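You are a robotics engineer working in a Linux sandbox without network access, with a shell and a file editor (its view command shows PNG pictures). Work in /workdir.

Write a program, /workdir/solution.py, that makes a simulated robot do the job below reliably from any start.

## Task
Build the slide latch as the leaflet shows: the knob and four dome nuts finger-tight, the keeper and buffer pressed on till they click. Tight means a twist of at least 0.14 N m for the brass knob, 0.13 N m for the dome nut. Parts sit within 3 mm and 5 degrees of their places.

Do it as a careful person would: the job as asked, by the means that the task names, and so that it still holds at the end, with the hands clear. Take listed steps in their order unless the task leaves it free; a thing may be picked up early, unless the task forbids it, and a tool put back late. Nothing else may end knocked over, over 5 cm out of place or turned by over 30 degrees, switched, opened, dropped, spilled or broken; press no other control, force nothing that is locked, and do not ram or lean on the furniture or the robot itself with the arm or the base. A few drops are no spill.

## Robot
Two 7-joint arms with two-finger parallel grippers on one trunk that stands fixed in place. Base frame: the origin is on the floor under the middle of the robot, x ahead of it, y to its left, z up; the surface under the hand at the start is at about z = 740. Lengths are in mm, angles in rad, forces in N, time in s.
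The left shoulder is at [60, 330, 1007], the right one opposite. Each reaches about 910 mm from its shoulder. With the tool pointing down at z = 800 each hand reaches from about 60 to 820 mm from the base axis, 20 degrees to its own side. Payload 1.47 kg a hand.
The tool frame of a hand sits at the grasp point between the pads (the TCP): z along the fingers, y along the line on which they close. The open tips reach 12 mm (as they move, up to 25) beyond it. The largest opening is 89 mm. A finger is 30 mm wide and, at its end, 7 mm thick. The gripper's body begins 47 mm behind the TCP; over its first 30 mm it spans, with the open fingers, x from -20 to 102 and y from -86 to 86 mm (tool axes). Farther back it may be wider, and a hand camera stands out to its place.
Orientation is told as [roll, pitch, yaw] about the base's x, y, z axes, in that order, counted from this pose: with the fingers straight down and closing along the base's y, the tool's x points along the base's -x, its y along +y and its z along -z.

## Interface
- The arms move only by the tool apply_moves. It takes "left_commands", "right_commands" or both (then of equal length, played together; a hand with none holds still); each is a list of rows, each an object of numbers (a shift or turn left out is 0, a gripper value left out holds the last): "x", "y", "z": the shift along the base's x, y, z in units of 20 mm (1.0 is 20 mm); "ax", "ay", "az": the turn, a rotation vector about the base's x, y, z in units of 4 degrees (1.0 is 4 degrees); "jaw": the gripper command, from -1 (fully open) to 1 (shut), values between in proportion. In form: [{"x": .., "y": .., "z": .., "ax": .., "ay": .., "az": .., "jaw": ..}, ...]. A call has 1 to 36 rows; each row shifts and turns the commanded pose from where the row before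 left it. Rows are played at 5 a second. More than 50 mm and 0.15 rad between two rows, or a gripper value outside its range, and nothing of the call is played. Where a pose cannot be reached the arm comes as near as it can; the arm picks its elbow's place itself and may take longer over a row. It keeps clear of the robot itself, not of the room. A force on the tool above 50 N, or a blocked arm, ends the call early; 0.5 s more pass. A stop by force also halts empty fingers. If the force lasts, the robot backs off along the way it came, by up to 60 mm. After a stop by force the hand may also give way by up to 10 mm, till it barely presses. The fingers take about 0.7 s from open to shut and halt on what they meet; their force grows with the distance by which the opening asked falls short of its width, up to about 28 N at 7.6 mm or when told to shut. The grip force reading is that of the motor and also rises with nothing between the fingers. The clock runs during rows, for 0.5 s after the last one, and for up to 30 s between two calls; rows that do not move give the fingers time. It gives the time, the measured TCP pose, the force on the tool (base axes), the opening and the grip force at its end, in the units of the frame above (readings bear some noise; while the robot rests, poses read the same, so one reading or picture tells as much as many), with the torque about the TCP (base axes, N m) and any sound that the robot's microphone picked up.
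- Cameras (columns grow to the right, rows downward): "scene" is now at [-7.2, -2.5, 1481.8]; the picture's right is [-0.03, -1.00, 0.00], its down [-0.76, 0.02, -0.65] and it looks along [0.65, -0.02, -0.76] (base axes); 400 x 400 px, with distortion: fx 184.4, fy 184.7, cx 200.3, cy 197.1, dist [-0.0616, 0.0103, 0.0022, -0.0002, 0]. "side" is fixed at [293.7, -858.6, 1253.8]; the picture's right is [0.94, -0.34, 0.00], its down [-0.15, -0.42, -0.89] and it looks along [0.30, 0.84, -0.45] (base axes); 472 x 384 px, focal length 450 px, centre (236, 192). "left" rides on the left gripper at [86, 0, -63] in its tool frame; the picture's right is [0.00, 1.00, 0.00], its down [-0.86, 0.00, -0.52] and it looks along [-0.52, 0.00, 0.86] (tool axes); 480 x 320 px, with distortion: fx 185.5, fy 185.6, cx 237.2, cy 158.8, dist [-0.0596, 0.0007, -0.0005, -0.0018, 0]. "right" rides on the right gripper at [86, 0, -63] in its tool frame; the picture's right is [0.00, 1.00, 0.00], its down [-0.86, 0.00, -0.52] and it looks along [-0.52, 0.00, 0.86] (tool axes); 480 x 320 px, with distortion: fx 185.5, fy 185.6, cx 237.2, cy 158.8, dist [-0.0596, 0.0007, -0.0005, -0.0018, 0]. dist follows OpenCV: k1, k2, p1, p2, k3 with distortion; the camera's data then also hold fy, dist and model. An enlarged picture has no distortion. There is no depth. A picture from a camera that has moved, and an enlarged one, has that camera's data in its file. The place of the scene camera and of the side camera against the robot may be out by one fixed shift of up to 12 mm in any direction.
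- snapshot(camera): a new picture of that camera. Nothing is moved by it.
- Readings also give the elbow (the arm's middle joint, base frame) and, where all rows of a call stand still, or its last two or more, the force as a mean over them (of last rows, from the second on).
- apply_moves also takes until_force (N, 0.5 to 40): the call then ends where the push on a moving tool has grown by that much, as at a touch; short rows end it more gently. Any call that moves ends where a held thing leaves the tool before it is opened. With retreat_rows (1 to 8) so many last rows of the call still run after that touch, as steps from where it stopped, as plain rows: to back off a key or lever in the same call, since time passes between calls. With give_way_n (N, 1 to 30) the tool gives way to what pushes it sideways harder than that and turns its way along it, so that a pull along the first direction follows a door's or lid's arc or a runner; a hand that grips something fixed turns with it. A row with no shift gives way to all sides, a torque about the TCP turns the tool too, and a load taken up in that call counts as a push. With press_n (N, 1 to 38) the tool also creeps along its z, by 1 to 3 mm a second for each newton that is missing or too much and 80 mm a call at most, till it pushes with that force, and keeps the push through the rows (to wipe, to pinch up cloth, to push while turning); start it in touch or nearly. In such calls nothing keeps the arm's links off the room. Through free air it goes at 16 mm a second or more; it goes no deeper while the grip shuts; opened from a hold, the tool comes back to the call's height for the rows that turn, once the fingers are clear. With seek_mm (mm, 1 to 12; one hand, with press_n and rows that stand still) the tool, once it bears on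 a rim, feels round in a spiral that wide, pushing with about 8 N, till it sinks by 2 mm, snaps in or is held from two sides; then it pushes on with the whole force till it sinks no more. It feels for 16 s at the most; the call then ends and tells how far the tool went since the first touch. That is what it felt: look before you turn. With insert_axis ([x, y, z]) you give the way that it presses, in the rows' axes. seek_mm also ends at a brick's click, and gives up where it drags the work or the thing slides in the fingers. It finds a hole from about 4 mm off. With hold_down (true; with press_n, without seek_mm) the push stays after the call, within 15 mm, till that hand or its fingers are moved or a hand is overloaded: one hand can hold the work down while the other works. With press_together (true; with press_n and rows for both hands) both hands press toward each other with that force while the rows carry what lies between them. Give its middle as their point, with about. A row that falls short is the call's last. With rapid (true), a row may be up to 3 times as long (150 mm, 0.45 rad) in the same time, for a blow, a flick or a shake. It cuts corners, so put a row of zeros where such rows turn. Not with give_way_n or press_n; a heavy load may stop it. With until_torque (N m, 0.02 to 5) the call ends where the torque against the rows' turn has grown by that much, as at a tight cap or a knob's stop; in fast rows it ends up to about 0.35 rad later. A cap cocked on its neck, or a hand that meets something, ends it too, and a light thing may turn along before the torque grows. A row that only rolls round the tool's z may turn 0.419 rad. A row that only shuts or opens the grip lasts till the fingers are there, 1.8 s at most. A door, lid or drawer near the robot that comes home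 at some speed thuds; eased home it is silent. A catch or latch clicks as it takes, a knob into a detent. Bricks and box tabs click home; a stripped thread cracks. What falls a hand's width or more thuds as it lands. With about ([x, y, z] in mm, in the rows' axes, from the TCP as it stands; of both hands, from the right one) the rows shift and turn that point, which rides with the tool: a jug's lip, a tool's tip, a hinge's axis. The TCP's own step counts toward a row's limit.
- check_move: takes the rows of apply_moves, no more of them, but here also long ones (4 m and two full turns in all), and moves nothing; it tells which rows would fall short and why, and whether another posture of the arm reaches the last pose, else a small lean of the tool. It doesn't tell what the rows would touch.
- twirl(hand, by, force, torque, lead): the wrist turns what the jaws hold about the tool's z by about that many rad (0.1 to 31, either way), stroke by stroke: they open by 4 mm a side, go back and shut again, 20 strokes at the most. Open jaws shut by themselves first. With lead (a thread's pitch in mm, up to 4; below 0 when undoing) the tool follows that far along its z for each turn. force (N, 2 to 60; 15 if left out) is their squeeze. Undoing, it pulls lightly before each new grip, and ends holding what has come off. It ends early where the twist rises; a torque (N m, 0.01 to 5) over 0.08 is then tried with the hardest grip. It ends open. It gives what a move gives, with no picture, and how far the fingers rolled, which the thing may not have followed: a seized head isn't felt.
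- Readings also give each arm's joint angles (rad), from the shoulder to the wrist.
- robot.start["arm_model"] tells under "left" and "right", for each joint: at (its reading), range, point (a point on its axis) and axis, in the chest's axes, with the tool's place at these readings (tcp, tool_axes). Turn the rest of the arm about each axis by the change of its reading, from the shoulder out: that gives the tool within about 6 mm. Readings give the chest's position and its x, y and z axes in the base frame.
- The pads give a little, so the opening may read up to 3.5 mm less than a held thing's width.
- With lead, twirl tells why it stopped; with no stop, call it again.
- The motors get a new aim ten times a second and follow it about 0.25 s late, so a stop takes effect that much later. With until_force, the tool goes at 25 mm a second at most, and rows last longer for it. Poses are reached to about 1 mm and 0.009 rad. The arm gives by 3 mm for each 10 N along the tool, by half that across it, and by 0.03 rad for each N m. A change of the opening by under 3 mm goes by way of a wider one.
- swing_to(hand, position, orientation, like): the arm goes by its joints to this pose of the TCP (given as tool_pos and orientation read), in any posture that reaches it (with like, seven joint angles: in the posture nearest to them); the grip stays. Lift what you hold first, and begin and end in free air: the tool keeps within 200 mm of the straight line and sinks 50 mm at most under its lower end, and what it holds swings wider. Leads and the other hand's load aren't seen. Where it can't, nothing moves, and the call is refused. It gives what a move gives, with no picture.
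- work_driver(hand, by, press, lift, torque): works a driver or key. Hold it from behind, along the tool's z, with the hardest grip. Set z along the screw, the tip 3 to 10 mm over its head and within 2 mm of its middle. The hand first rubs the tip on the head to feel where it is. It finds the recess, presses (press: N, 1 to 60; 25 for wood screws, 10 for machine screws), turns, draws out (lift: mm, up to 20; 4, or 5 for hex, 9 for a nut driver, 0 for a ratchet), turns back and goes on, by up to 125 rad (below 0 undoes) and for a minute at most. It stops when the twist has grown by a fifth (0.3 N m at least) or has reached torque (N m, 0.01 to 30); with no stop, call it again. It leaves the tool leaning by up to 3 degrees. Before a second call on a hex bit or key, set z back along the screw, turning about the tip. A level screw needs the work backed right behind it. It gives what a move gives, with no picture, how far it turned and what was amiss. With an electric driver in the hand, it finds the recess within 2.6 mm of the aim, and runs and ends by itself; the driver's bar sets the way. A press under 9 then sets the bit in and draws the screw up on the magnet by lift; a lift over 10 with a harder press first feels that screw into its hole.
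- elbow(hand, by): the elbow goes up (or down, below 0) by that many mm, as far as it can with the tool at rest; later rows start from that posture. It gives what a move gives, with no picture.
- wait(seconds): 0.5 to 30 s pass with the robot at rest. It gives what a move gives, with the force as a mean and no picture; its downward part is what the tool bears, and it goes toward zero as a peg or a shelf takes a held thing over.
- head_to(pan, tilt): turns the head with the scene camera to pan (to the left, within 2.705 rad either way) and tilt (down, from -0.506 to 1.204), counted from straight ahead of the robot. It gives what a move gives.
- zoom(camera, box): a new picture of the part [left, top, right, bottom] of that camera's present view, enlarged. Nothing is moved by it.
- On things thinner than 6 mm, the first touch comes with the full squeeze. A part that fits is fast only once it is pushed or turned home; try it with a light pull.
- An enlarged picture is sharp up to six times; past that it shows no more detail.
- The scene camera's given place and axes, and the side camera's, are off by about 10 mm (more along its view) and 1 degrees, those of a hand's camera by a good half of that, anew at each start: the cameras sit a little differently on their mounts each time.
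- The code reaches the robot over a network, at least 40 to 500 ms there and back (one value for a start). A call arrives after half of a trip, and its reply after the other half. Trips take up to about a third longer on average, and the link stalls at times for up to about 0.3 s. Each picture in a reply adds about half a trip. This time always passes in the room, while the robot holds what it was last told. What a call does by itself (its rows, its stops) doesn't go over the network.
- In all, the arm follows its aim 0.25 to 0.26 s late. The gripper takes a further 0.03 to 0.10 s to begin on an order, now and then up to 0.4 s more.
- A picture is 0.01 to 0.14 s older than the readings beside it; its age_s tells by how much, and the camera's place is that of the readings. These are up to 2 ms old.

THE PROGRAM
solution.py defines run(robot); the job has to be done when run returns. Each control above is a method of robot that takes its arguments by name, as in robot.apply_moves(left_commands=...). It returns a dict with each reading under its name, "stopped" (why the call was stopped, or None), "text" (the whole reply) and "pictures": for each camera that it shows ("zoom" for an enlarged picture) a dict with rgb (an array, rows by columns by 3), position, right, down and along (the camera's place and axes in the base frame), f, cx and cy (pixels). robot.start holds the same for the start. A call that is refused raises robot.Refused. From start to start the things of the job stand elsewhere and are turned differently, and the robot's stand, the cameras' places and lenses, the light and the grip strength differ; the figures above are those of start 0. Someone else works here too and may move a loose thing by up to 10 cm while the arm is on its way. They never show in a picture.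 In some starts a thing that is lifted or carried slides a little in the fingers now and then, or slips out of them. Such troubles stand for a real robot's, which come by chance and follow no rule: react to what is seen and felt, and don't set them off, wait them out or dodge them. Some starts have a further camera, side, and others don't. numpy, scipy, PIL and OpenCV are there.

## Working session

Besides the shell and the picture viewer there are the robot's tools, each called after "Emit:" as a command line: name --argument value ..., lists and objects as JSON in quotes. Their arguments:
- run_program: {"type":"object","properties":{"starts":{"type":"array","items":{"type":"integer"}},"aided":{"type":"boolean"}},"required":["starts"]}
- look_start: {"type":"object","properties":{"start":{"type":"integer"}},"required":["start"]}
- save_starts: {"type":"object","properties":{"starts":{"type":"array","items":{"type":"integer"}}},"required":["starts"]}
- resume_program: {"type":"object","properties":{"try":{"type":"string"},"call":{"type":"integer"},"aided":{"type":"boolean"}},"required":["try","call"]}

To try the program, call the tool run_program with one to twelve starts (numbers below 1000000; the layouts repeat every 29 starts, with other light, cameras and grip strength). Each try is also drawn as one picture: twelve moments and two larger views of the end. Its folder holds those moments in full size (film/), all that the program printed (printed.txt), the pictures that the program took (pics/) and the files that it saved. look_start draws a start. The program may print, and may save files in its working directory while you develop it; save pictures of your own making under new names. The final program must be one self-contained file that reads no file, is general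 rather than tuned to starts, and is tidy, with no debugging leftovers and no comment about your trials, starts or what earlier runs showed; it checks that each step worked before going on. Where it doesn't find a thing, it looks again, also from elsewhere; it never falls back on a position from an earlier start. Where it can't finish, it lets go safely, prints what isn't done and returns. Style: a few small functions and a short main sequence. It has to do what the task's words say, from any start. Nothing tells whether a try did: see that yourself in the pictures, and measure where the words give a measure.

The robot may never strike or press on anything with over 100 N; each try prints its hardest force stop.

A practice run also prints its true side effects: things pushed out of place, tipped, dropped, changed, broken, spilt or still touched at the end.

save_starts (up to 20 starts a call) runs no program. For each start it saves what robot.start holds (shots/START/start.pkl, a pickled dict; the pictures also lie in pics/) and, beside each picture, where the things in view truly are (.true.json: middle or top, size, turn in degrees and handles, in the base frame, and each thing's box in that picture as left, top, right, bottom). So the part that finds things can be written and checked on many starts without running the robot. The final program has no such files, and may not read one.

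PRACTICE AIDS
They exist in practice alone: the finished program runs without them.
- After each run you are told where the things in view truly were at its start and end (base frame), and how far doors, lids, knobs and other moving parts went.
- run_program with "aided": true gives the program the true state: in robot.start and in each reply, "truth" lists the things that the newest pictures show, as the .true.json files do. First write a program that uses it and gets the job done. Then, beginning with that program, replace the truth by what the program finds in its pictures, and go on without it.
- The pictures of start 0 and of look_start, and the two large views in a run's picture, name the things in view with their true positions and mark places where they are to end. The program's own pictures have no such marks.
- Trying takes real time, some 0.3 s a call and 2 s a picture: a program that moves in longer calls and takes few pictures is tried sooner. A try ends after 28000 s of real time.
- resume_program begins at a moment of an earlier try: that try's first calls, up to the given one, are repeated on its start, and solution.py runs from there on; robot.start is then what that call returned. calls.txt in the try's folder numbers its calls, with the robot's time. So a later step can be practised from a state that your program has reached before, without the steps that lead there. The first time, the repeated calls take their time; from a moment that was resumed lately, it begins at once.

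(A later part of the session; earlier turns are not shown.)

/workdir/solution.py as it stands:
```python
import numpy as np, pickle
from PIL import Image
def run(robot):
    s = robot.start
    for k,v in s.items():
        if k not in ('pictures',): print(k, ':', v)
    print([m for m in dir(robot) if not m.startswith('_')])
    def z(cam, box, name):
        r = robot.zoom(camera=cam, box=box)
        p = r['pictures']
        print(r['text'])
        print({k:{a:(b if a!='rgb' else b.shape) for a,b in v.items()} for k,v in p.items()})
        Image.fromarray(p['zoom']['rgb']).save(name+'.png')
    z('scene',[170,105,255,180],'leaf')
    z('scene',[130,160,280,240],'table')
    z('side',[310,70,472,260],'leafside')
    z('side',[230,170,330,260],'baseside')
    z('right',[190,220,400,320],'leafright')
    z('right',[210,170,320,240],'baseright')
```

View /workdir/runs/002_start0/leaf.png

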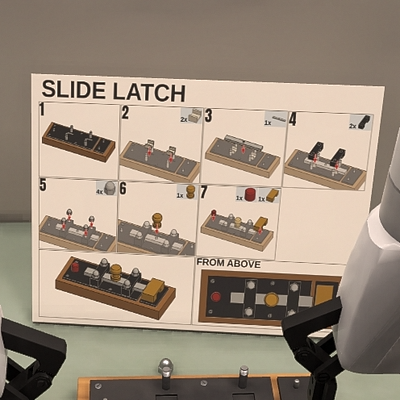

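View /workdir/runs/002_start0/baseside.png

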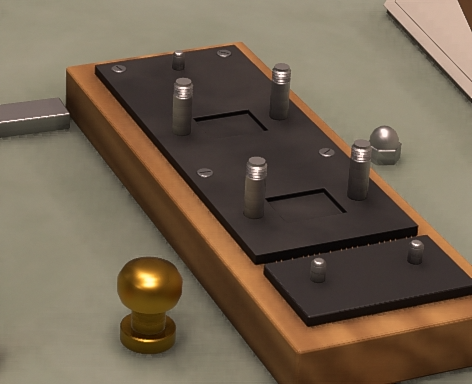

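View /workdir/runs/002_start0/film.png

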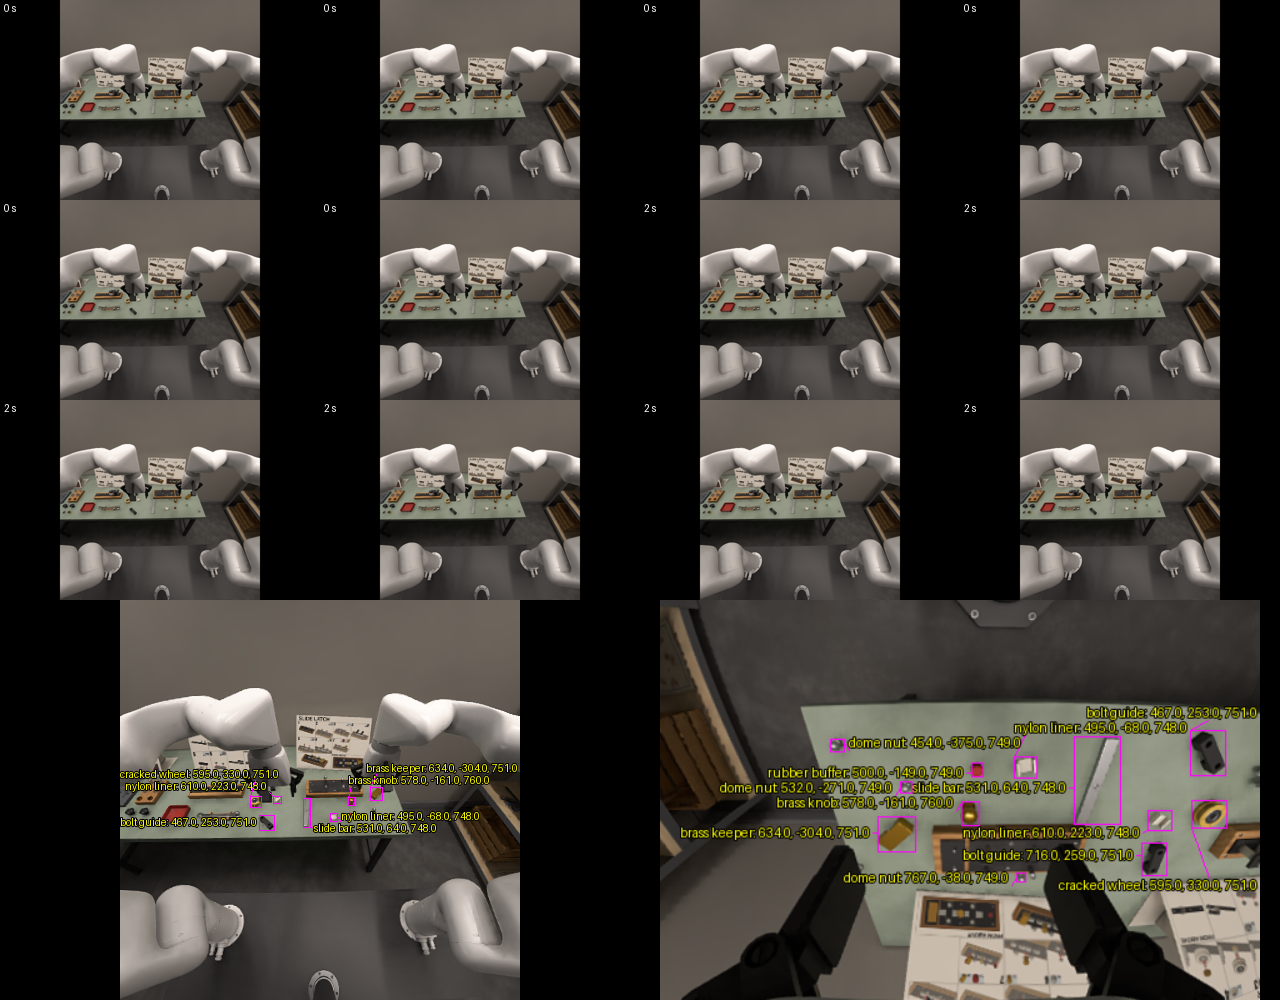

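```bash
cd /workdir; cat > /tmp/ov.py <<'EOF'
import pickle, json, glob, numpy as np
from PIL import Image, ImageDraw
ims=[]
for s in range(15):
    st=pickle.load(open(f'shots/{s}/start.pkl','rb'))
    T={}
    for f in glob.glob(f'shots/{s}/pics/*.true.json'):
        for t in json.load(open(f))['things']:
            T[(t['name'],tuple(t['centre']))]=t
    print('start',s, list(st['pictures']), st['left_tool_pos'], st['right_tool_pos'], st['left_orientation'], st['right_orientation'], st['chest position'], st['head pan, tilt'])
    for k,t in sorted(T.items()):
        print('   ',t['name'],t['centre'],t['size'],t['yaw'],t['tilt'])
    ims.append(Image.fromarray(st['pictures']['scene']['rgb']))
W=Image.new('RGB',(2000,1200))
for i,im in enumerate(ims):
    W.paste(im,((i%5)*400,(i//5)*400))
W.save('/tmp/ov.png')
EOF
python3 /tmp/ov.py
```

```text
start 0 ['scene', 'right', 'left', 'side'] [369.7, 129.5, 1072.7] [425.2, -182.8, 1038.9] [0.0, 0.0, 0.0] [0.0, 0.0, 0.0] [-0.1, -0.2, 1007.0] [-0.026, 0.867]
    bolt guide [467.0, 253.0, 751.0] [24.0, 80.0, 22.0] -43.0 0
    bolt guide [716.0, 259.0, 751.0] [24.0, 80.0, 22.0] -80.0 0
    brass keeper [634.0, -304.0, 751.0] [34.0, 70.0, 22.0] -136.0 0
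    brass knob [578.0, -161.0, 760.0] [30.0, 30.0, 40.0] 136.0 0
    cracked wheel [595.0, 330.0, 751.0] [56.0, 56.0, 22.0] -90.0 0
    dome nut [454.0, -375.0, 749.0] [17.0, 20.0, 19.0] -82.0 0
    dome nut [532.0, -271.0, 749.0] [17.0, 20.0, 19.0] 36.0 0
    dome nut [737.0, -402.0, 749.0] [17.0, 20.0, 19.0] -113.0 0
    dome nut [767.0, -38.0, 749.0] [17.0, 20.0, 19.0] -167.0 0
    nylon liner [495.0, -68.0, 748.0] [24.0, 31.0, 16.0] -167.0 0
    nylon liner [610.0, 223.0, 748.0] [24.0, 31.0, 16.0] -26.0 0
    rubber buffer [500.0, -149.0, 749.0] [20.0, 20.0, 18.0] 167.0 0
    slide bar [531.0, 64.0, 748.0] [170.0, 22.0, 16.0] -3.0 0
start 1 ['scene', 'right', 'left', 'side'] [499.7, 96.5, 1044.1] [363.8, -285.5, 1087.3] [0.0, 0.0, 0.0] [0.0, 0.0, 0.0] [-0.0, -0.2, 1007.0] [-0.073, 0.887]
    axle nut [670.0, 441.0, 826.0] [17.0, 20.0, 8.0] -90.0 0
    bolt guide [467.0, 164.0, 751.0] [24.0, 80.0, 22.0] 172.0 0
    bolt guide [770.0, 158.0, 751.0] [24.0, 80.0, 22.0] -180.0 0
    brass keeper [756.0, -347.0, 751.0] [34.0, 70.0, 22.0] 109.0 0
    brass knob [464.0, -324.0, 760.0] [30.0, 30.0, 40.0] -23.0 0
    cracked wheel [595.0, 330.0, 751.0] [56.0, 56.0, 22.0] -90.0 0
    dome nut [527.0, -95.0, 749.0] [17.0, 20.0, 19.0] -97.0 0
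    dome nut [566.0, -293.0, 749.0] [17.0, 20.0, 19.0] 80.0 0
    dome nut [566.0, -198.0, 749.0] [17.0, 20.0, 19.0] 157.0 0
    nylon liner [601.0, -123.0, 748.0] [24.0, 31.0, 16.0] 74.0 0
    nylon liner [694.0, 179.0, 748.0] [24.0, 31.0, 16.0] -161.0 0
    rubber buffer [613.0, 250.0, 749.0] [20.0, 20.0, 18.0] 4.0 0
    slide bar [561.0, 37.0, 748.0] [170.0, 22.0, 16.0] 41.0 0
start 2 ['scene', 'right', 'left', 'side'] [430.6, 169.9, 1077.4] [429.5, -172.7, 1028.7] [0.0, 0.0, 0.0] [0.0, 0.0, 0.0] [-0.0, -0.1, 1006.9] [0.068, 0.906]
    bolt guide [598.0, 157.0, 751.0] [24.0, 80.0, 22.0] 73.0 0
    bolt guide [729.0, 297.0, 751.0] [24.0, 80.0, 22.0] -17.0 0
    brass keeper [621.0, -243.0, 751.0] [34.0, 70.0, 22.0] 105.0 0
    brass knob [746.0, -33.0, 760.0] [30.0, 30.0, 40.0] -78.0 0
    cracked wheel [595.0, 380.0, 751.0] [56.0, 56.0, 22.0] -90.0 0
    dome nut [522.0, -294.0, 749.0] [17.0, 20.0, 19.0] 81.0 0
    dome nut [579.0, -131.0, 749.0] [17.0, 20.0, 19.0] -59.0 0
    dome nut [584.0, 18.0, 749.0] [17.0, 20.0, 19.0] 110.0 0
    dome nut [714.0, -315.0, 749.0] [17.0, 20.0, 19.0] -118.0 0
    nylon liner [492.0, 84.0, 748.0] [24.0, 31.0, 16.0] 67.0 0
    nylon liner [498.0, -185.0, 748.0] [24.0, 31.0, 16.0] -69.0 0
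    rubber buffer [715.0, 149.0, 749.0] [20.0, 20.0, 18.0] -90.0 0
    slide bar [480.0, 232.0, 748.0] [170.0, 22.0, 16.0] 99.0 0
start 3 ['scene', 'right', 'left', 'side'] [420.2, 193.6, 1055.6] [410.5, -213.7, 1069.1] [0.0, 0.0, 0.0] [0.0, 0.0, 0.0] [0.0, 0.1, 1007.2] [-0.065, 1.011]
    axle nut [520.0, 441.0, 826.0] [17.0, 20.0, 8.0] -90.0 0
    axle nut [520.0, 505.0, 826.0] [17.0, 20.0, 8.0] -90.0 0
    bolt guide [502.0, 120.0, 751.0] [24.0, 80.0, 22.0] -165.0 0
    bolt guide [605.0, 89.0, 751.0] [24.0, 80.0, 22.0] -12.0 0
    brass keeper [411.0, 58.0, 751.0] [34.0, 70.0, 22.0] 132.0 0
    brass knob [495.0, -291.0, 760.0] [30.0, 30.0, 40.0] 24.0 0
    cheek plate [520.0, 473.0, 818.0] [100.0, 36.0, 8.0] -90.0 0
    cracked wheel [445.0, 330.0, 751.0] [56.0, 56.0, 22.0] -90.0 0
    dome nut [264.0, -271.0, 749.0] [17.0, 20.0, 19.0] -40.0 0
    dome nut [427.0, -124.0, 749.0] [17.0, 20.0, 19.0] 176.0 0
    dome nut [619.0, -283.0, 749.0] [17.0, 20.0, 19.0] -44.0 0
    dome nut [623.0, -8.0, 749.0] [17.0, 20.0, 19.0] -162.0 0
    nylon liner [283.0, -10.0, 748.0] [24.0, 31.0, 16.0] -103.0 0
    nylon liner [373.0, -33.0, 748.0] [24.0, 31.0, 16.0] 70.0 0
    rubber buffer [439.0, -199.0, 749.0] [20.0, 20.0, 18.0] -105.0 0
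    slide bar [332.0, -175.0, 748.0] [170.0, 22.0, 16.0] -98.0 0
start 4 ['scene', 'right', 'left', 'side'] [366.2, 138.4, 1100.3] [443.9, -130.8, 1018.9] [0.0, 0.0, 0.0] [0.0, 0.0, 0.0] [-0.0, -0.0, 1007.0] [0.063, 0.918]
    bolt guide [632.0, 363.0, 751.0] [24.0, 80.0, 22.0] -135.0 0
    bolt guide [700.0, 217.0, 751.0] [24.0, 80.0, 22.0] -101.0 0
    brass keeper [451.0, -154.0, 751.0] [34.0, 70.0, 22.0] 129.0 0
    brass knob [684.0, -200.0, 760.0] [30.0, 30.0, 40.0] 9.0 0
    dome nut [443.0, -271.0, 749.0] [17.0, 20.0, 19.0] 171.0 0
    dome nut [494.0, -275.0, 749.0] [17.0, 20.0, 19.0] 152.0 0
    dome nut [506.0, 110.0, 749.0] [17.0, 20.0, 19.0] -121.0 0
    nylon liner [390.0, 239.0, 748.0] [24.0, 31.0, 16.0] -24.0 0
    nylon liner [476.0, 53.0, 748.0] [24.0, 31.0, 16.0] -87.0 0
    rubber buffer [452.0, 253.0, 749.0] [20.0, 20.0, 18.0] 52.0 0
    slide bar [556.0, 32.0, 748.0] [170.0, 22.0, 16.0] 88.0 0
start 5 ['scene', 'right', 'left', 'side'] [374.4, 114.7, 1084.8] [417.6, -199.5, 1056.3] [0.0, 0.0, 0.0] [0.0, -0.002, 0.0] [0.2, 0.1, 1007.0] [-0.024, 0.939]
    bolt guide [359.0, 270.0, 751.0] [24.0, 80.0, 22.0] 65.0 0
    bolt guide [685.0, 255.0, 751.0] [24.0, 80.0, 22.0] -150.0 0
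    brass keeper [357.0, -59.0, 751.0] [34.0, 70.0, 22.0] 63.0 0
    brass knob [417.0, -217.0, 760.0] [30.0, 30.0, 40.0] 34.0 0
    cracked wheel [495.0, 380.0, 751.0] [56.0, 56.0, 22.0] -90.0 0
    dome nut [368.0, -277.0, 749.0] [17.0, 20.0, 19.0] 123.0 0
    dome nut [382.0, -325.0, 749.0] [17.0, 20.0, 19.0] -96.0 0
    dome nut [617.0, -251.0, 749.0] [17.0, 20.0, 19.0] 19.0 0
    dome nut [681.0, -160.0, 749.0] [17.0, 20.0, 19.0] 137.0 0
    nylon liner [489.0, 216.0, 748.0] [24.0, 31.0, 16.0] -114.0 0
    nylon liner [665.0, 147.0, 748.0] [24.0, 31.0, 16.0] 18.0 0
    rubber buffer [711.0, 27.0, 749.0] [20.0, 20.0, 18.0] 177.0 0
    slide bar [486.0, -62.0, 748.0] [170.0, 22.0, 16.0] 84.0 0
start 6 ['scene', 'right', 'left', 'side'] [424.9, 183.8, 1036.1] [410.2, -215.0, 1072.0] [0.0, 0.0, 0.0] [0.0, 0.0, 0.0] [-0.0, -0.2, 1007.0] [-0.178, 0.745]
    axle nut [670.0, 491.0, 826.0] [17.0, 20.0, 8.0] -90.0 0
    bolt guide [506.0, 197.0, 751.0] [24.0, 80.0, 22.0] -74.0 0
    bolt guide [543.0, 99.0, 751.0] [24.0, 80.0, 22.0] -158.0 0
    brass keeper [546.0, -252.0, 751.0] [34.0, 70.0, 22.0] 61.0 0
    brass knob [664.0, -259.0, 760.0] [30.0, 30.0, 40.0] 68.0 0
    cracked wheel [595.0, 380.0, 751.0] [56.0, 56.0, 22.0] -90.0 0
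    dome nut [485.0, 76.0, 749.0] [17.0, 20.0, 19.0] -3.0 0
    dome nut [547.0, -132.0, 749.0] [17.0, 20.0, 19.0] 29.0 0
    dome nut [569.0, -83.0, 749.0] [17.0, 20.0, 19.0] 126.0 0
    dome nut [731.0, -325.0, 749.0] [17.0, 20.0, 19.0] 124.0 0
    nylon liner [430.0, 76.0, 748.0] [24.0, 31.0, 16.0] -180.0 0
    nylon liner [717.0, 156.0, 748.0] [24.0, 31.0, 16.0] 53.0 0
    rubber buffer [788.0, 312.0, 749.0] [20.0, 20.0, 18.0] -17.0 0
    slide bar [471.0, -52.0, 748.0] [170.0, 22.0, 16.0] 82.0 0
start 7 ['scene', 'right', 'left', 'side'] [433.4, 162.2, 1073.6] [562.9, -278.4, 1004.2] [0.0, 0.0, 0.0] [0.0, -0.002, -0.002] [-0.1, -0.1, 1007.0] [-0.202, 0.902]
    bolt guide [615.0, 93.0, 751.0] [24.0, 80.0, 22.0] 152.0 0
    bolt guide [724.0, 111.0, 751.0] [24.0, 80.0, 22.0] 57.0 0
    brass keeper [747.0, -336.0, 751.0] [34.0, 70.0, 22.0] 112.0 0
    brass knob [641.0, -146.0, 760.0] [30.0, 30.0, 40.0] 44.0 0
    combination spanner [560.0, 445.0, 757.0] [215.0, 39.0, 11.0] -90.0 2
    cracked wheel [645.0, 280.0, 751.0] [56.0, 56.0, 22.0] -90.0 0
    dome nut [526.0, -180.0, 749.0] [17.0, 20.0, 19.0] -43.0 0
    dome nut [551.0, -92.0, 749.0] [17.0, 20.0, 19.0] -98.0 0
    dome nut [594.0, -339.0, 749.0] [17.0, 20.0, 19.0] -156.0 0
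    dome nut [598.0, -67.0, 749.0] [17.0, 20.0, 19.0] -158.0 0
    nylon liner [641.0, 16.0, 748.0] [24.0, 31.0, 16.0] -76.0 0
    nylon liner [832.0, 167.0, 748.0] [24.0, 31.0, 16.0] -57.0 0
    rubber buffer [562.0, -247.0, 749.0] [20.0, 20.0, 18.0] 86.0 0
    slide bar [814.0, -107.0, 748.0] [170.0, 22.0, 16.0] 103.0 0
start 8 ['scene', 'right', 'left', 'side'] [436.2, 154.5, 1024.6] [356.8, -161.2, 1096.0] [0.0, 0.0, 0.0] [0.0, 0.0, 0.0] [-0.1, 0.0, 1006.9] [-0.054, 0.956]
    axle nut [570.0, 391.0, 826.0] [17.0, 20.0, 8.0] -90.0 0
    axle nut [570.0, 455.0, 826.0] [17.0, 20.0, 8.0] -90.0 0
    bolt guide [676.0, 172.0, 751.0] [24.0, 80.0, 22.0] 101.0 0
    bolt guide [680.0, -159.0, 751.0] [24.0, 80.0, 22.0] -20.0 0
    brass keeper [516.0, -334.0, 751.0] [34.0, 70.0, 22.0] -7.0 0
    brass knob [602.0, -310.0, 760.0] [30.0, 30.0, 40.0] -109.0 0
    cheek plate [570.0, 423.0, 818.0] [100.0, 36.0, 8.0] -90.0 0
    cracked wheel [495.0, 280.0, 751.0] [56.0, 56.0, 22.0] -90.0 0
    dome nut [336.0, 28.0, 749.0] [17.0, 20.0, 19.0] -163.0 0
    dome nut [380.0, -296.0, 749.0] [17.0, 20.0, 19.0] 91.0 0
    dome nut [398.0, -141.0, 749.0] [17.0, 20.0, 19.0] 148.0 0
    dome nut [444.0, -203.0, 749.0] [17.0, 20.0, 19.0] -81.0 0
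    nylon liner [362.0, 234.0, 748.0] [24.0, 31.0, 16.0] -174.0 0
    nylon liner [514.0, 166.0, 748.0] [24.0, 31.0, 16.0] 0.0 0
    rubber buffer [349.0, -51.0, 749.0] [20.0, 20.0, 18.0] -109.0 0
    slide bar [491.0, -16.0, 748.0] [170.0, 22.0, 16.0] 68.0 0
start 9 ['scene', 'right', 'left', 'side'] [430.2, 170.5, 1034.2] [432.1, -165.8, 1015.6] [0.0, 0.0, 0.0] [0.0, 0.0, 0.0] [-0.1, -0.1, 1007.0] [-0.075, 0.871]
    bolt guide [545.0, 281.0, 751.0] [24.0, 80.0, 22.0] 22.0 0
    bolt guide [764.0, 273.0, 751.0] [24.0, 80.0, 22.0] -46.0 0
    brass keeper [587.0, -48.0, 751.0] [34.0, 70.0, 22.0] -24.0 0
    brass knob [865.0, -217.0, 760.0] [30.0, 30.0, 40.0] 124.0 0
    cracked wheel [595.0, 380.0, 751.0] [56.0, 56.0, 22.0] -90.0 0
    dome nut [431.0, -154.0, 749.0] [17.0, 20.0, 19.0] -29.0 0
    dome nut [458.0, -326.0, 749.0] [17.0, 20.0, 19.0] 156.0 0
    dome nut [649.0, -270.0, 749.0] [17.0, 20.0, 19.0] -146.0 0
    dome nut [759.0, -183.0, 749.0] [17.0, 20.0, 19.0] 137.0 0
    nylon liner [458.0, -5.0, 748.0] [24.0, 31.0, 16.0] -59.0 0
    nylon liner [753.0, 88.0, 748.0] [24.0, 31.0, 16.0] -51.0 0
    rubber buffer [514.0, -80.0, 749.0] [20.0, 20.0, 18.0] 24.0 0
    slide bar [551.0, 108.0, 748.0] [170.0, 22.0, 16.0] 127.0 0
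start 10 ['scene', 'right', 'left', 'side'] [456.0, 78.7, 1040.8] [491.8, -289.9, 1013.7] [0.0, 0.0, 0.0] [0.0, 0.0, 0.0] [0.1, 0.0, 1007.0] [-0.068, 0.792]
    axle nut [570.0, 441.0, 826.0] [17.0, 20.0, 8.0] -90.0 0
    bolt guide [425.0, 180.0, 751.0] [24.0, 80.0, 22.0] 80.0 0
    bolt guide [531.0, 170.0, 751.0] [24.0, 80.0, 22.0] -27.0 0
    brass keeper [466.0, -283.0, 751.0] [34.0, 70.0, 22.0] -63.0 0
    brass knob [334.0, -192.0, 760.0] [30.0, 30.0, 40.0] 73.0 0
    cracked wheel [495.0, 330.0, 751.0] [56.0, 56.0, 22.0] -90.0 0
    dome nut [408.0, -196.0, 749.0] [17.0, 20.0, 19.0] 142.0 0
    dome nut [454.0, -175.0, 749.0] [17.0, 20.0, 19.0] -159.0 0
    dome nut [639.0, -364.0, 749.0] [17.0, 20.0, 19.0] -12.0 0
    dome nut [679.0, -326.0, 749.0] [17.0, 20.0, 19.0] -169.0 0
    leaflet [849.0, -164.0, 873.0] [420.0, 193.0, 265.0] -85.0 0
    nylon liner [587.0, 251.0, 748.0] [24.0, 31.0, 16.0] -153.0 0
    nylon liner [666.0, -36.0, 748.0] [24.0, 31.0, 16.0] -107.0 0
    rubber buffer [693.0, 41.0, 749.0] [20.0, 20.0, 18.0] 151.0 0
    slide bar [449.0, -9.0, 748.0] [170.0, 22.0, 16.0] 41.0 0
start 11 ['scene', 'right', 'left', 'side'] [361.2, 151.9, 1103.5] [354.7, -165.6, 1106.0] [0.0, 0.0, 0.0] [0.0, -0.002, 0.0] [-0.2, -0.1, 1007.0] [-0.002, 0.887]
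    bolt guide [424.0, 334.0, 751.0] [24.0, 80.0, 22.0] -160.0 0
    bolt guide [600.0, 315.0, 751.0] [24.0, 80.0, 22.0] -123.0 0
    brass keeper [698.0, -189.0, 751.0] [34.0, 70.0, 22.0] 143.0 0
    brass knob [484.0, -238.0, 760.0] [30.0, 30.0, 40.0] 72.0 0
    dome nut [524.0, -134.0, 749.0] [17.0, 20.0, 19.0] -174.0 0
    dome nut [545.0, -50.0, 749.0] [17.0, 20.0, 19.0] -104.0 0
    dome nut [585.0, -309.0, 749.0] [17.0, 20.0, 19.0] 74.0 0
    dome nut [610.0, -154.0, 749.0] [17.0, 20.0, 19.0] 95.0 0
    nylon liner [410.0, -128.0, 748.0] [24.0, 31.0, 16.0] -90.0 0
    nylon liner [412.0, 132.0, 748.0] [24.0, 31.0, 16.0] -20.0 0
    rubber buffer [497.0, 191.0, 749.0] [20.0, 20.0, 18.0] 70.0 0
    slide bar [460.0, 24.0, 748.0] [170.0, 22.0, 16.0] 161.0 0
start 12 ['scene', 'right', 'left', 'side'] [425.2, 182.8, 1048.1] [426.6, -180.0, 1017.1] [0.0, 0.0, 0.0] [0.0, 0.0, 0.0] [0.0, 0.1, 1007.1] [0.145, 0.902]
    bolt guide [413.0, 290.0, 751.0] [24.0, 80.0, 22.0] 118.0 0
    bolt guide [563.0, 232.0, 751.0] [24.0, 80.0, 22.0] 109.0 0
    brass keeper [599.0, -224.0, 751.0] [34.0, 70.0, 22.0] -124.0 0
    brass knob [463.0, -220.0, 760.0] [30.0, 30.0, 40.0] 118.0 0
    cracked wheel [545.0, 430.0, 751.0] [56.0, 56.0, 22.0] -90.0 0
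    dome nut [399.0, 75.0, 749.0] [17.0, 20.0, 19.0] 108.0 0
    dome nut [411.0, -197.0, 749.0] [17.0, 20.0, 19.0] -67.0 0
    dome nut [663.0, -157.0, 749.0] [17.0, 20.0, 19.0] 108.0 0
    dome nut [668.0, -221.0, 749.0] [17.0, 20.0, 19.0] -135.0 0
    nylon liner [661.0, 228.0, 748.0] [24.0, 31.0, 16.0] 34.0 0
    nylon liner [757.0, 377.0, 748.0] [24.0, 31.0, 16.0] -78.0 0
    rubber buffer [479.0, 73.0, 749.0] [20.0, 20.0, 18.0] -132.0 0
    slide bar [536.0, -67.0, 748.0] [170.0, 22.0, 16.0] 74.0 0
start 13 ['scene', 'right', 'left', 'side'] [420.2, 193.9, 1082.1] [439.5, -145.1, 1046.5] [0.0, 0.0, 0.0] [0.0, 0.0, 0.0] [0.0, 0.1, 1007.0] [-0.166, 0.962]
    bolt guide [539.0, 136.0, 751.0] [24.0, 80.0, 22.0] 173.0 0
    bolt guide [668.0, 286.0, 751.0] [24.0, 80.0, 22.0] -48.0 0
    brass keeper [766.0, -74.0, 751.0] [34.0, 70.0, 22.0] 90.0 0
    brass knob [494.0, -198.0, 760.0] [30.0, 30.0, 40.0] -175.0 0
    cracked wheel [595.0, 380.0, 751.0] [56.0, 56.0, 22.0] -90.0 0
    dome nut [482.0, -302.0, 749.0] [17.0, 20.0, 19.0] 64.0 0
    dome nut [556.0, -251.0, 749.0] [17.0, 20.0, 19.0] 123.0 0
    dome nut [605.0, -218.0, 749.0] [17.0, 20.0, 19.0] -163.0 0
    dome nut [610.0, 140.0, 749.0] [17.0, 20.0, 19.0] 126.0 0
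    nylon liner [440.0, -52.0, 748.0] [24.0, 31.0, 16.0] 21.0 0
    nylon liner [761.0, 242.0, 748.0] [24.0, 31.0, 16.0] -170.0 0
    rubber buffer [468.0, 198.0, 749.0] [20.0, 20.0, 18.0] -28.0 0
    slide bar [544.0, -38.0, 748.0] [170.0, 22.0, 16.0] -67.0 0
start 14 ['scene', 'right', 'left', 'side'] [429.9, 170.8, 1050.2] [422.6, -188.7, 1044.3] [0.0, 0.0, 0.0] [0.0, -0.002, 0.0] [0.1, 0.0, 1007.0] [-0.063, 0.974]
    axle nut [570.0, 491.0, 826.0] [17.0, 20.0, 8.0] -90.0 0
    bolt guide [435.0, 87.0, 751.0] [24.0, 80.0, 22.0] 92.0 0
    bolt guide [526.0, 183.0, 751.0] [24.0, 80.0, 22.0] 49.0 0
    brass keeper [614.0, -256.0, 751.0] [34.0, 70.0, 22.0] -73.0 0
    brass knob [662.0, -56.0, 760.0] [30.0, 30.0, 40.0] 108.0 0
    cheek plate [570.0, 523.0, 818.0] [100.0, 36.0, 8.0] -90.0 0
    cracked wheel [495.0, 380.0, 751.0] [56.0, 56.0, 22.0] -90.0 0
    dome nut [364.0, -251.0, 749.0] [17.0, 20.0, 19.0] 177.0 0
    dome nut [449.0, -230.0, 749.0] [17.0, 20.0, 19.0] -67.0 0
    dome nut [496.0, -44.0, 749.0] [17.0, 20.0, 19.0] -35.0 0
    dome nut [640.0, -320.0, 749.0] [17.0, 20.0, 19.0] -49.0 0
    nylon liner [342.0, 181.0, 748.0] [24.0, 31.0, 16.0] -146.0 0
    nylon liner [533.0, 278.0, 748.0] [24.0, 31.0, 16.0] -27.0 0
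    rubber buffer [341.0, 99.0, 749.0] [20.0, 20.0, 18.0] -164.0 0
    slide bar [417.0, -38.0, 748.0] [170.0, 22.0, 16.0] 81.0 0
```

View /tmp/ov.png

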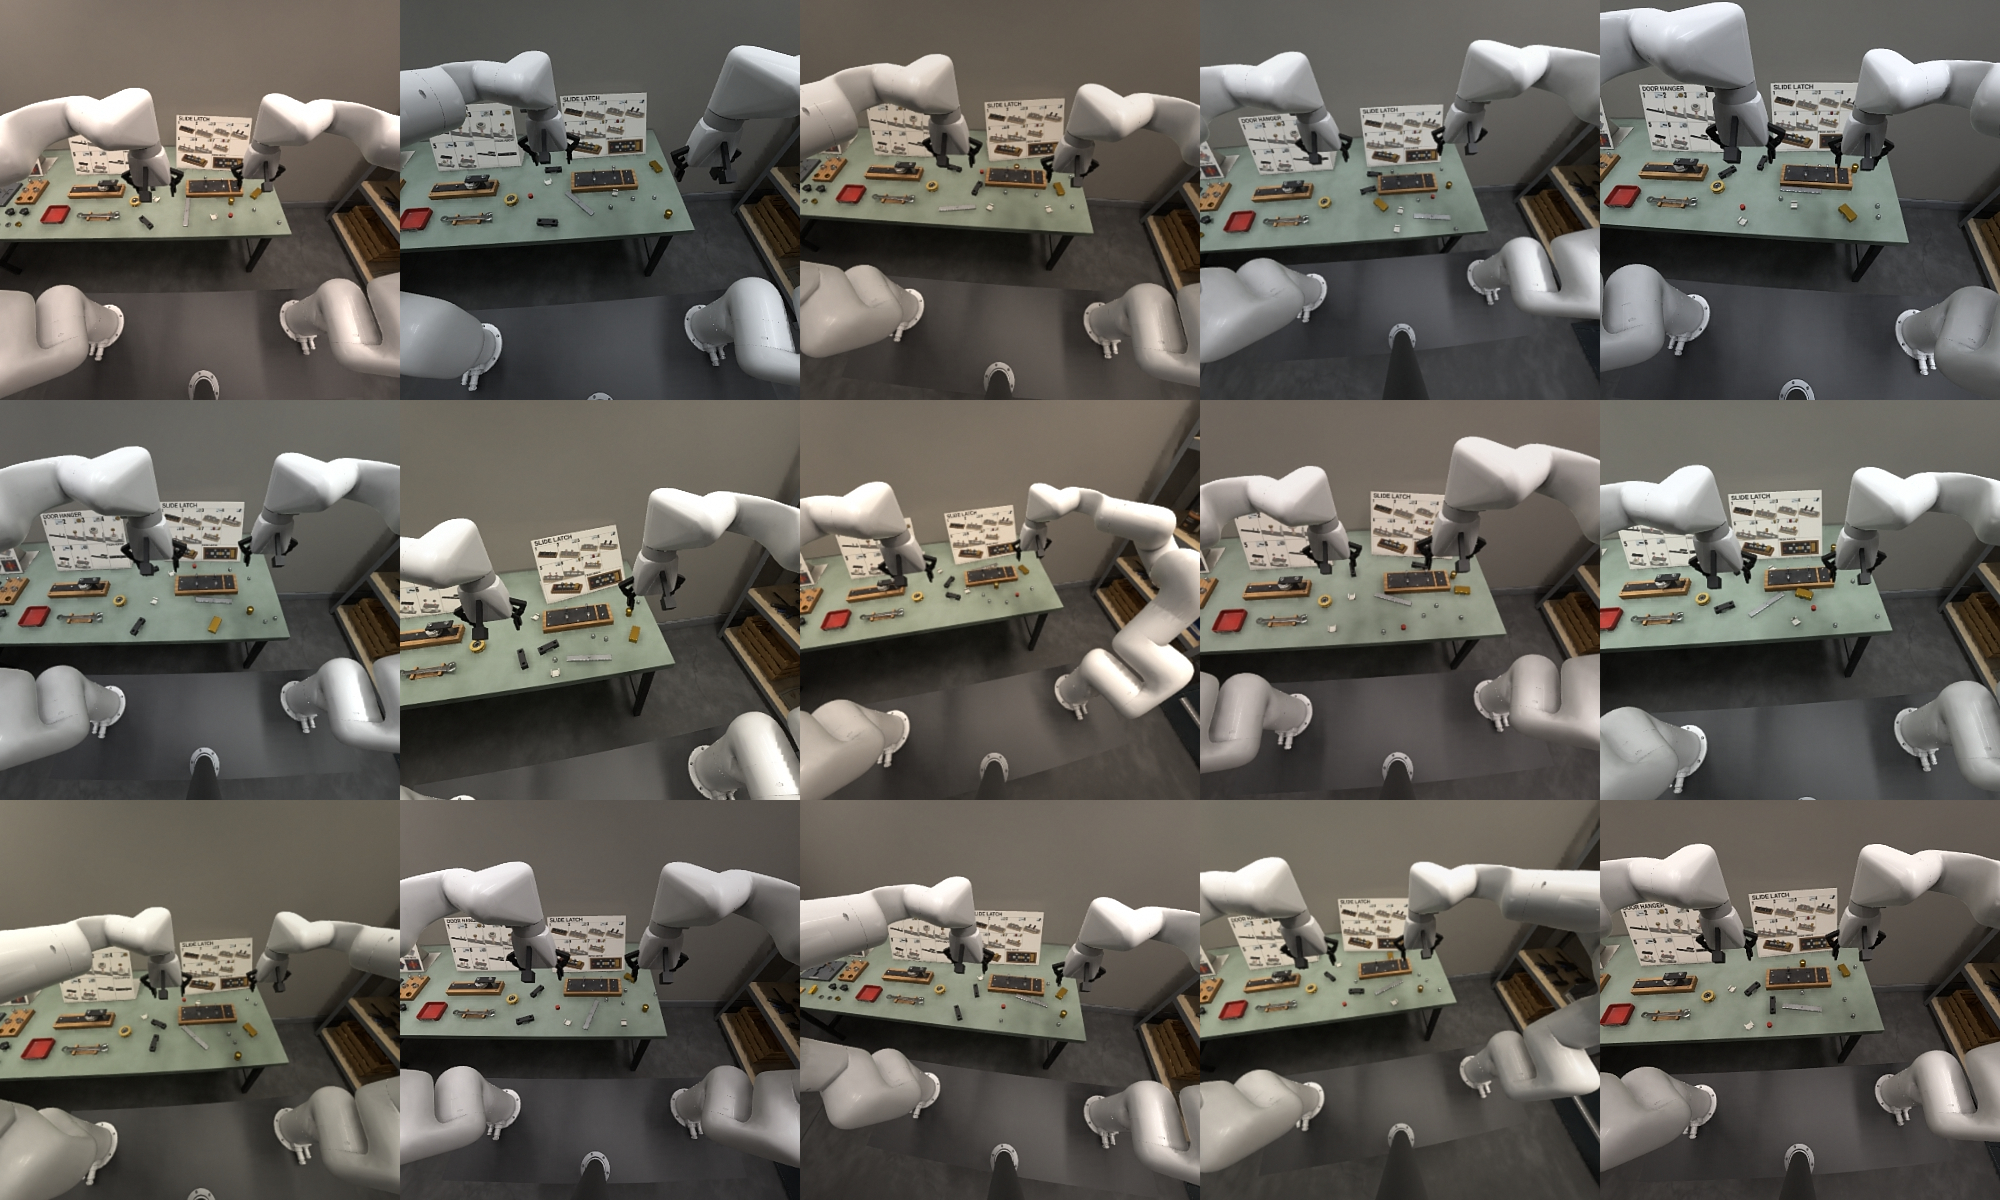

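```bash
mkdir -p /workdir/dev; cd /workdir; cat > dev/lib0.py <<'EOF'
import numpy as np, pickle, time
from PIL import Image
from scipy.spatial.transform import Rotation as Rot
R0 = np.diag([-1., 1., -1.])
def rot(yaw=0, pitch=0, roll=0):
    return Rot.from_euler('xyz', [roll, pitch, yaw]).as_matrix() @ R0
class B:
    def __init__(s, robot):
        s.r = robot; s.last = robot.start; s.log = []
    def pose(s, h):
        o = s.last[h+'_orientation']
        return np.array(s.last[h+'_tool_pos'], float), rot(o[2], o[1], o[0])
    def rows(s, h, p, R, step=45, ang=0.14, jaw=None):
        p0, Ra = s.pose(h)
        if R is None: R = Ra
        d = np.array(p, float)-p0
        w = Rot.from_matrix(R @ Ra.T).as_rotvec()
        n = int(max(1, np.ceil(np.linalg.norm(d)/step), np.ceil(np.linalg.norm(w)/ang)))
        row = dict(zip(['x','y','z'], map(float, d/n/20))); row.update(zip(['ax','ay','az'], map(float, np.degrees(w)/n/4)))
        if jaw is not None: row['jaw'] = jaw
        return [dict(row) for _ in range(n)]
    def move(s, h, rows, **kw):
        for i in range(0, len(rows), 36):
            s.last = s.r.apply_moves(**{h+'_commands': rows[i:i+36]}, **kw)
            if s.last['stopped']: print('STOP', s.last['stopped']); break
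        return s.last
    def go(s, h, p, R=None, step=45, ang=0.14, jaw=None, **kw):
        return s.move(h, s.rows(h, p, R, step, ang, jaw), **kw)
    def zoom(s, cam, box, name=None):
        r = s.r.zoom(camera=cam, box=[float(b) for b in box]); p = r['pictures']['zoom']
        if name:
            Image.fromarray(p['rgb']).save(name+'.png'); pickle.dump(p, open(name+'.pkl','wb'))
        return p
    def snap(s, cam, name=None):
        r = s.r.snapshot(camera=cam); p = r['pictures'][cam]
        if name:
            Image.fromarray(p['rgb']).save(name+'.png'); pickle.dump(p, open(name+'.pkl','wb'))
        return p
    def cam_at(s, h, target, dist, R):
        along = R @ np.array([-0.5175, 0, 0.8557]); c = np.array(target, float) - along*dist
        return c - R @ np.array([86, 0, -63.])
    def show(s, h, tag=''):
        l = s.last
        print(tag, 't', l['clock'], l[h+'_tool_pos'], l[h+'_orientation'], 'F', l[h+'_contact_force'], 'T', l[h+'_ft_torque'], 'w', l[h+'_width'], l[h+'_finger_force'], l['stopped'])
EOF
cat > dev/e1.py <<'EOF'
def run(robot):
    b = B(robot); h='right'
    t0=time.time()
    R = rot(0, -0.45)
    r = b.go(h, [620,-130,1000], R)
    print(r['text']); print(r.keys(), r['pictures'].keys(), time.time()-t0)
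    b.snap(h,'a')
    print(time.time()-t0)
    # leaflet tiles
    for i,(u,v) in enumerate([(u,v) for v in (130,175,220) for u in (140,205,270,335)]):
        b.zoom(h,[u-42,v-28,u+42,v+28],f'leaf{i}')
    print(time.time()-t0)
    R = rot(0, 0.544)
    r = b.go(h, b.cam_at(h,[670,-100,770],260,R), R); b.show(h)
    b.snap(h,'b'); b.zoom(h,[117,80,357,240],'b_z')
    for t in robot.start['truth']:
        if t['centre'][1]<100:
            c=t['centre']
            for k,R in enumerate([rot(0,0.544), rot(0,0)]):
                b.go(h, b.cam_at(h,c,240,R), R); b.show(h, t['name'])
                w = 80 if 'bar' in t['name'] else 40
                b.zoom(h,[237-w*1.5,159-w,237+w*1.5,159+w] if w>40 else [197,132,277,186],f"p_{t['name'].replace(' ','_')}_{int(c[0])}_{k}")
    b.go(h,[425,-300,1040],rot())
    h='left'
    for t in robot.start['truth']:
        if 100<t['centre'][1]<300:
            c=t['centre']
            for k,R in enumerate([rot(0,0.544), rot(0,0)]):
                b.go(h, b.cam_at(h,c,240,R), R); b.show(h, t['name'])
                b.zoom(h,[177,119,297,199],f"p_{t['name'].replace(' ','_')}_{int(c[0])}_{k}")
    print(time.time()-t0)
EOF
cat dev/lib0.py dev/e1.py > solution.py
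```

```text
(no output)
```

Emit:
run_program --starts '[0]' --aided true

```text
start 0: the program ran to its end; ended at 58 s after 66 calls; force stops 0; side effects: none; picture: runs/003_start0/film.png
truly, at the start (base frame, mm): nylon liner middle [495.0, -68.0, 748.0], turned -167.0 degrees; bolt guide middle [716.0, 259.0, 751.0], turned -80.0 degrees; nylon liner middle [610.0, 223.0, 748.0], turned -26.0 degrees; bolt guide middle [467.0, 253.0, 751.0], turned -43.0 degrees; slide bar middle [531.0, 64.0, 748.0], turned -3.0 degrees; brass knob middle [578.0, -161.0, 760.0], turned 136.0 degrees; dome nut middle [737.0, -402.0, 749.0], turned -113.0 degrees; dome nut middle [532.0, -271.0, 749.0], turned 36.0 degrees; dome nut middle [454.0, -375.0, 749.0], turned -82.0 degrees; dome nut middle [767.0, -38.0, 749.0], turned -167.0 degrees; brass keeper middle [634.0, -304.0, 751.0], turned -136.0 degrees; rubber buffer middle [500.0, -149.0, 749.0], turned 167.0 degrees; cracked wheel middle [595.0, 330.0, 751.0], turned -90.0 degrees
truly, at the end (base frame, mm): nylon liner middle [495.0, -68.0, 748.0], turned -167.0 degrees; bolt guide middle [716.0, 259.0, 751.0], turned -80.0 degrees; nylon liner middle [610.0, 223.0, 748.0], turned -26.0 degrees; bolt guide middle [467.0, 253.0, 751.0], turned -43.0 degrees; slide bar middle [531.0, 64.0, 748.0], turned -3.0 degrees; brass knob middle [578.0, -161.0, 760.0], turned 136.0 degrees; dome nut middle [737.0, -402.0, 749.0], turned -113.0 degrees; dome nut middle [532.0, -271.0, 749.0], turned 36.0 degrees; dome nut middle [454.0, -375.0, 749.0], turned -82.0 degrees; dome nut middle [767.0, -38.0, 749.0], turned -167.0 degrees; brass keeper middle [634.0, -304.0, 751.0], turned -136.0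 degrees; rubber buffer middle [500.0, -149.0, 749.0], turned 167.0 degrees; cracked wheel middle [595.0, 330.0, 751.0], turned -90.0 degrees; combination spanner middle [510.0, 495.0, 757.0], turned -90.0 degrees; spanner rest middle [510.0, 495.0, 747.0], turned -90.0 degrees; axle nut middle [670.0, 441.0, 826.0], turned -90.0 degrees
14.8 [492.6, 63.4, 889.0] [0.004, 0.0, 0.0] F [-0.1, 0.5, -0.6] T [0.04, 0.04, 0.02] w 88.7 0.1 None
brass knob t 17.2 [612.5, -147.3, 902.3] [-0.005, 0.515, 0.0] F [0.3, -0.4, -0.5] T [-0.01, -0.01, -0.02] w 88.7 0.1 None
brass knob t 19.1 [538.6, -160.9, 901.3] [0.0, 0.005, 0.005] F [-0.2, -0.1, -0.5] T [0.03, -0.05, -0.04] w 88.7 0.0 None
dome nut t 21.3 [683.3, -307.1, 895.4] [0.002, 0.33, 0.005] F [-0.2, 0.3, 0.0] T [0.02, 0.01, 0.02] w 88.7 0.0 None
dome nut t 23.2 [700.9, -403.1, 893.0] [0.002, -0.002, -0.005] F [0.1, 0.2, 1.0] T [-0.02, -0.03, 0.02] w 88.7 0.0 None
dome nut t 25.3 [572.0, -271.9, 889.3] [-0.002, 0.547, -0.005] F [0.6, -0.7, 0.0] T [-0.01, 0.01, 0.0] w 88.7 0.1 None
dome nut t 27.1 [493.3, -271.7, 891.1] [-0.002, -0.002, 0.005] F [0.5, -1.1, -0.4] T [-0.03, 0.01, 0.0] w 88.7 0.1 None
dome nut t 28.8 [496.1, -372.9, 891.9] [-0.002, 0.543, -0.002] F [0.1, -0.1, 0.0] T [-0.05, -0.01, 0.02] w 88.7 0.0 None
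dome nut t 30.6 [414.1, -373.7, 889.4] [0.0, 0.002, 0.002] F [-0.5, 0.2, -0.5] T [-0.01, -0.01, -0.02] w 88.7 0.0 None
dome nut t 34.1 [662.2, -164.3, 890.1] [-0.002, 0.342, 0.002] F [0.8, -0.5, 0.7] T [0.03, 0.0, 0.0] w 88.7 0.0 None
dome nut t 36.5 [682.6, -123.0, 890.3] [0.009, 0.223, 0.002] F [-0.3, -0.3, 0.0] T [0.01, 0.0, 0.0] w 88.7 0.0 None
brass keeper t 38.0 [680.7, -136.7, 890.5] [0.004, 0.244, -0.007] F [-0.2, -0.5, -0.2] T [0.02, 0.02, 0.03] w 88.7 0.0 None
brass keeper t 40.3 [596.3, -305.1, 893.1] [0.0, 0.002, 0.0] F [0.6, 0.3, -0.5] T [0.04, 0.02, 0.03] w 88.7 0.1 None
rubber buffer t 42.2 [539.6, -148.8, 891.7] [-0.003, 0.54, 0.004] F [0.4, -0.4, 0.5] T [-0.04, -0.02, 0.02] w 88.7 0.1 None
rubber buffer t 43.8 [462.3, -149.5, 889.7] [0.005, 0.001, 0.0] F [0.0, 0.9, 0.5] T [0.02, -0.03, 0.0] w 88.7 0.1 None
bolt guide t 48.4 [647.8, 223.0, 942.0] [-0.004, 0.39, -0.003] F [0.4, -0.4, 0.0] T [0.0, 0.01, 0.03] w 88.9 0.1 None
bolt guide t 50.1 [676.5, 258.8, 893.0] [0.005, 0.003, 0.0] F [-0.4, -0.9, 0.0] T [0.03, -0.01, 0.0] w 88.9 0.1 None
nylon liner t 51.8 [657.4, 230.7, 890.1] [0.0, 0.412, 0.002] F [-0.5, 0.1, 0.0] T [0.01, -0.01, 0.06] w 88.9 0.1 None
nylon liner t 53.9 [569.8, 222.4, 890.3] [0.0, 0.0, 0.0] F [0.7, 0.0, 0.9] T [-0.04, -0.03, -0.01] w 88.9 0.1 None
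bolt guide t 55.6 [509.4, 252.7, 893.8] [0.002, 0.544, 0.003] F [-0.1, -0.8, 0.3] T [-0.01, 0.05, 0.02] w 88.9 0.1 None
bolt guide t 57.3 [430.6, 254.0, 893.4] [0.003, 0.002, 0.0] F [-0.6, 1.2, -0.1] T [-0.02, -0.03, 0.01] w 88.9 0.0 None
77.59869337081909
```

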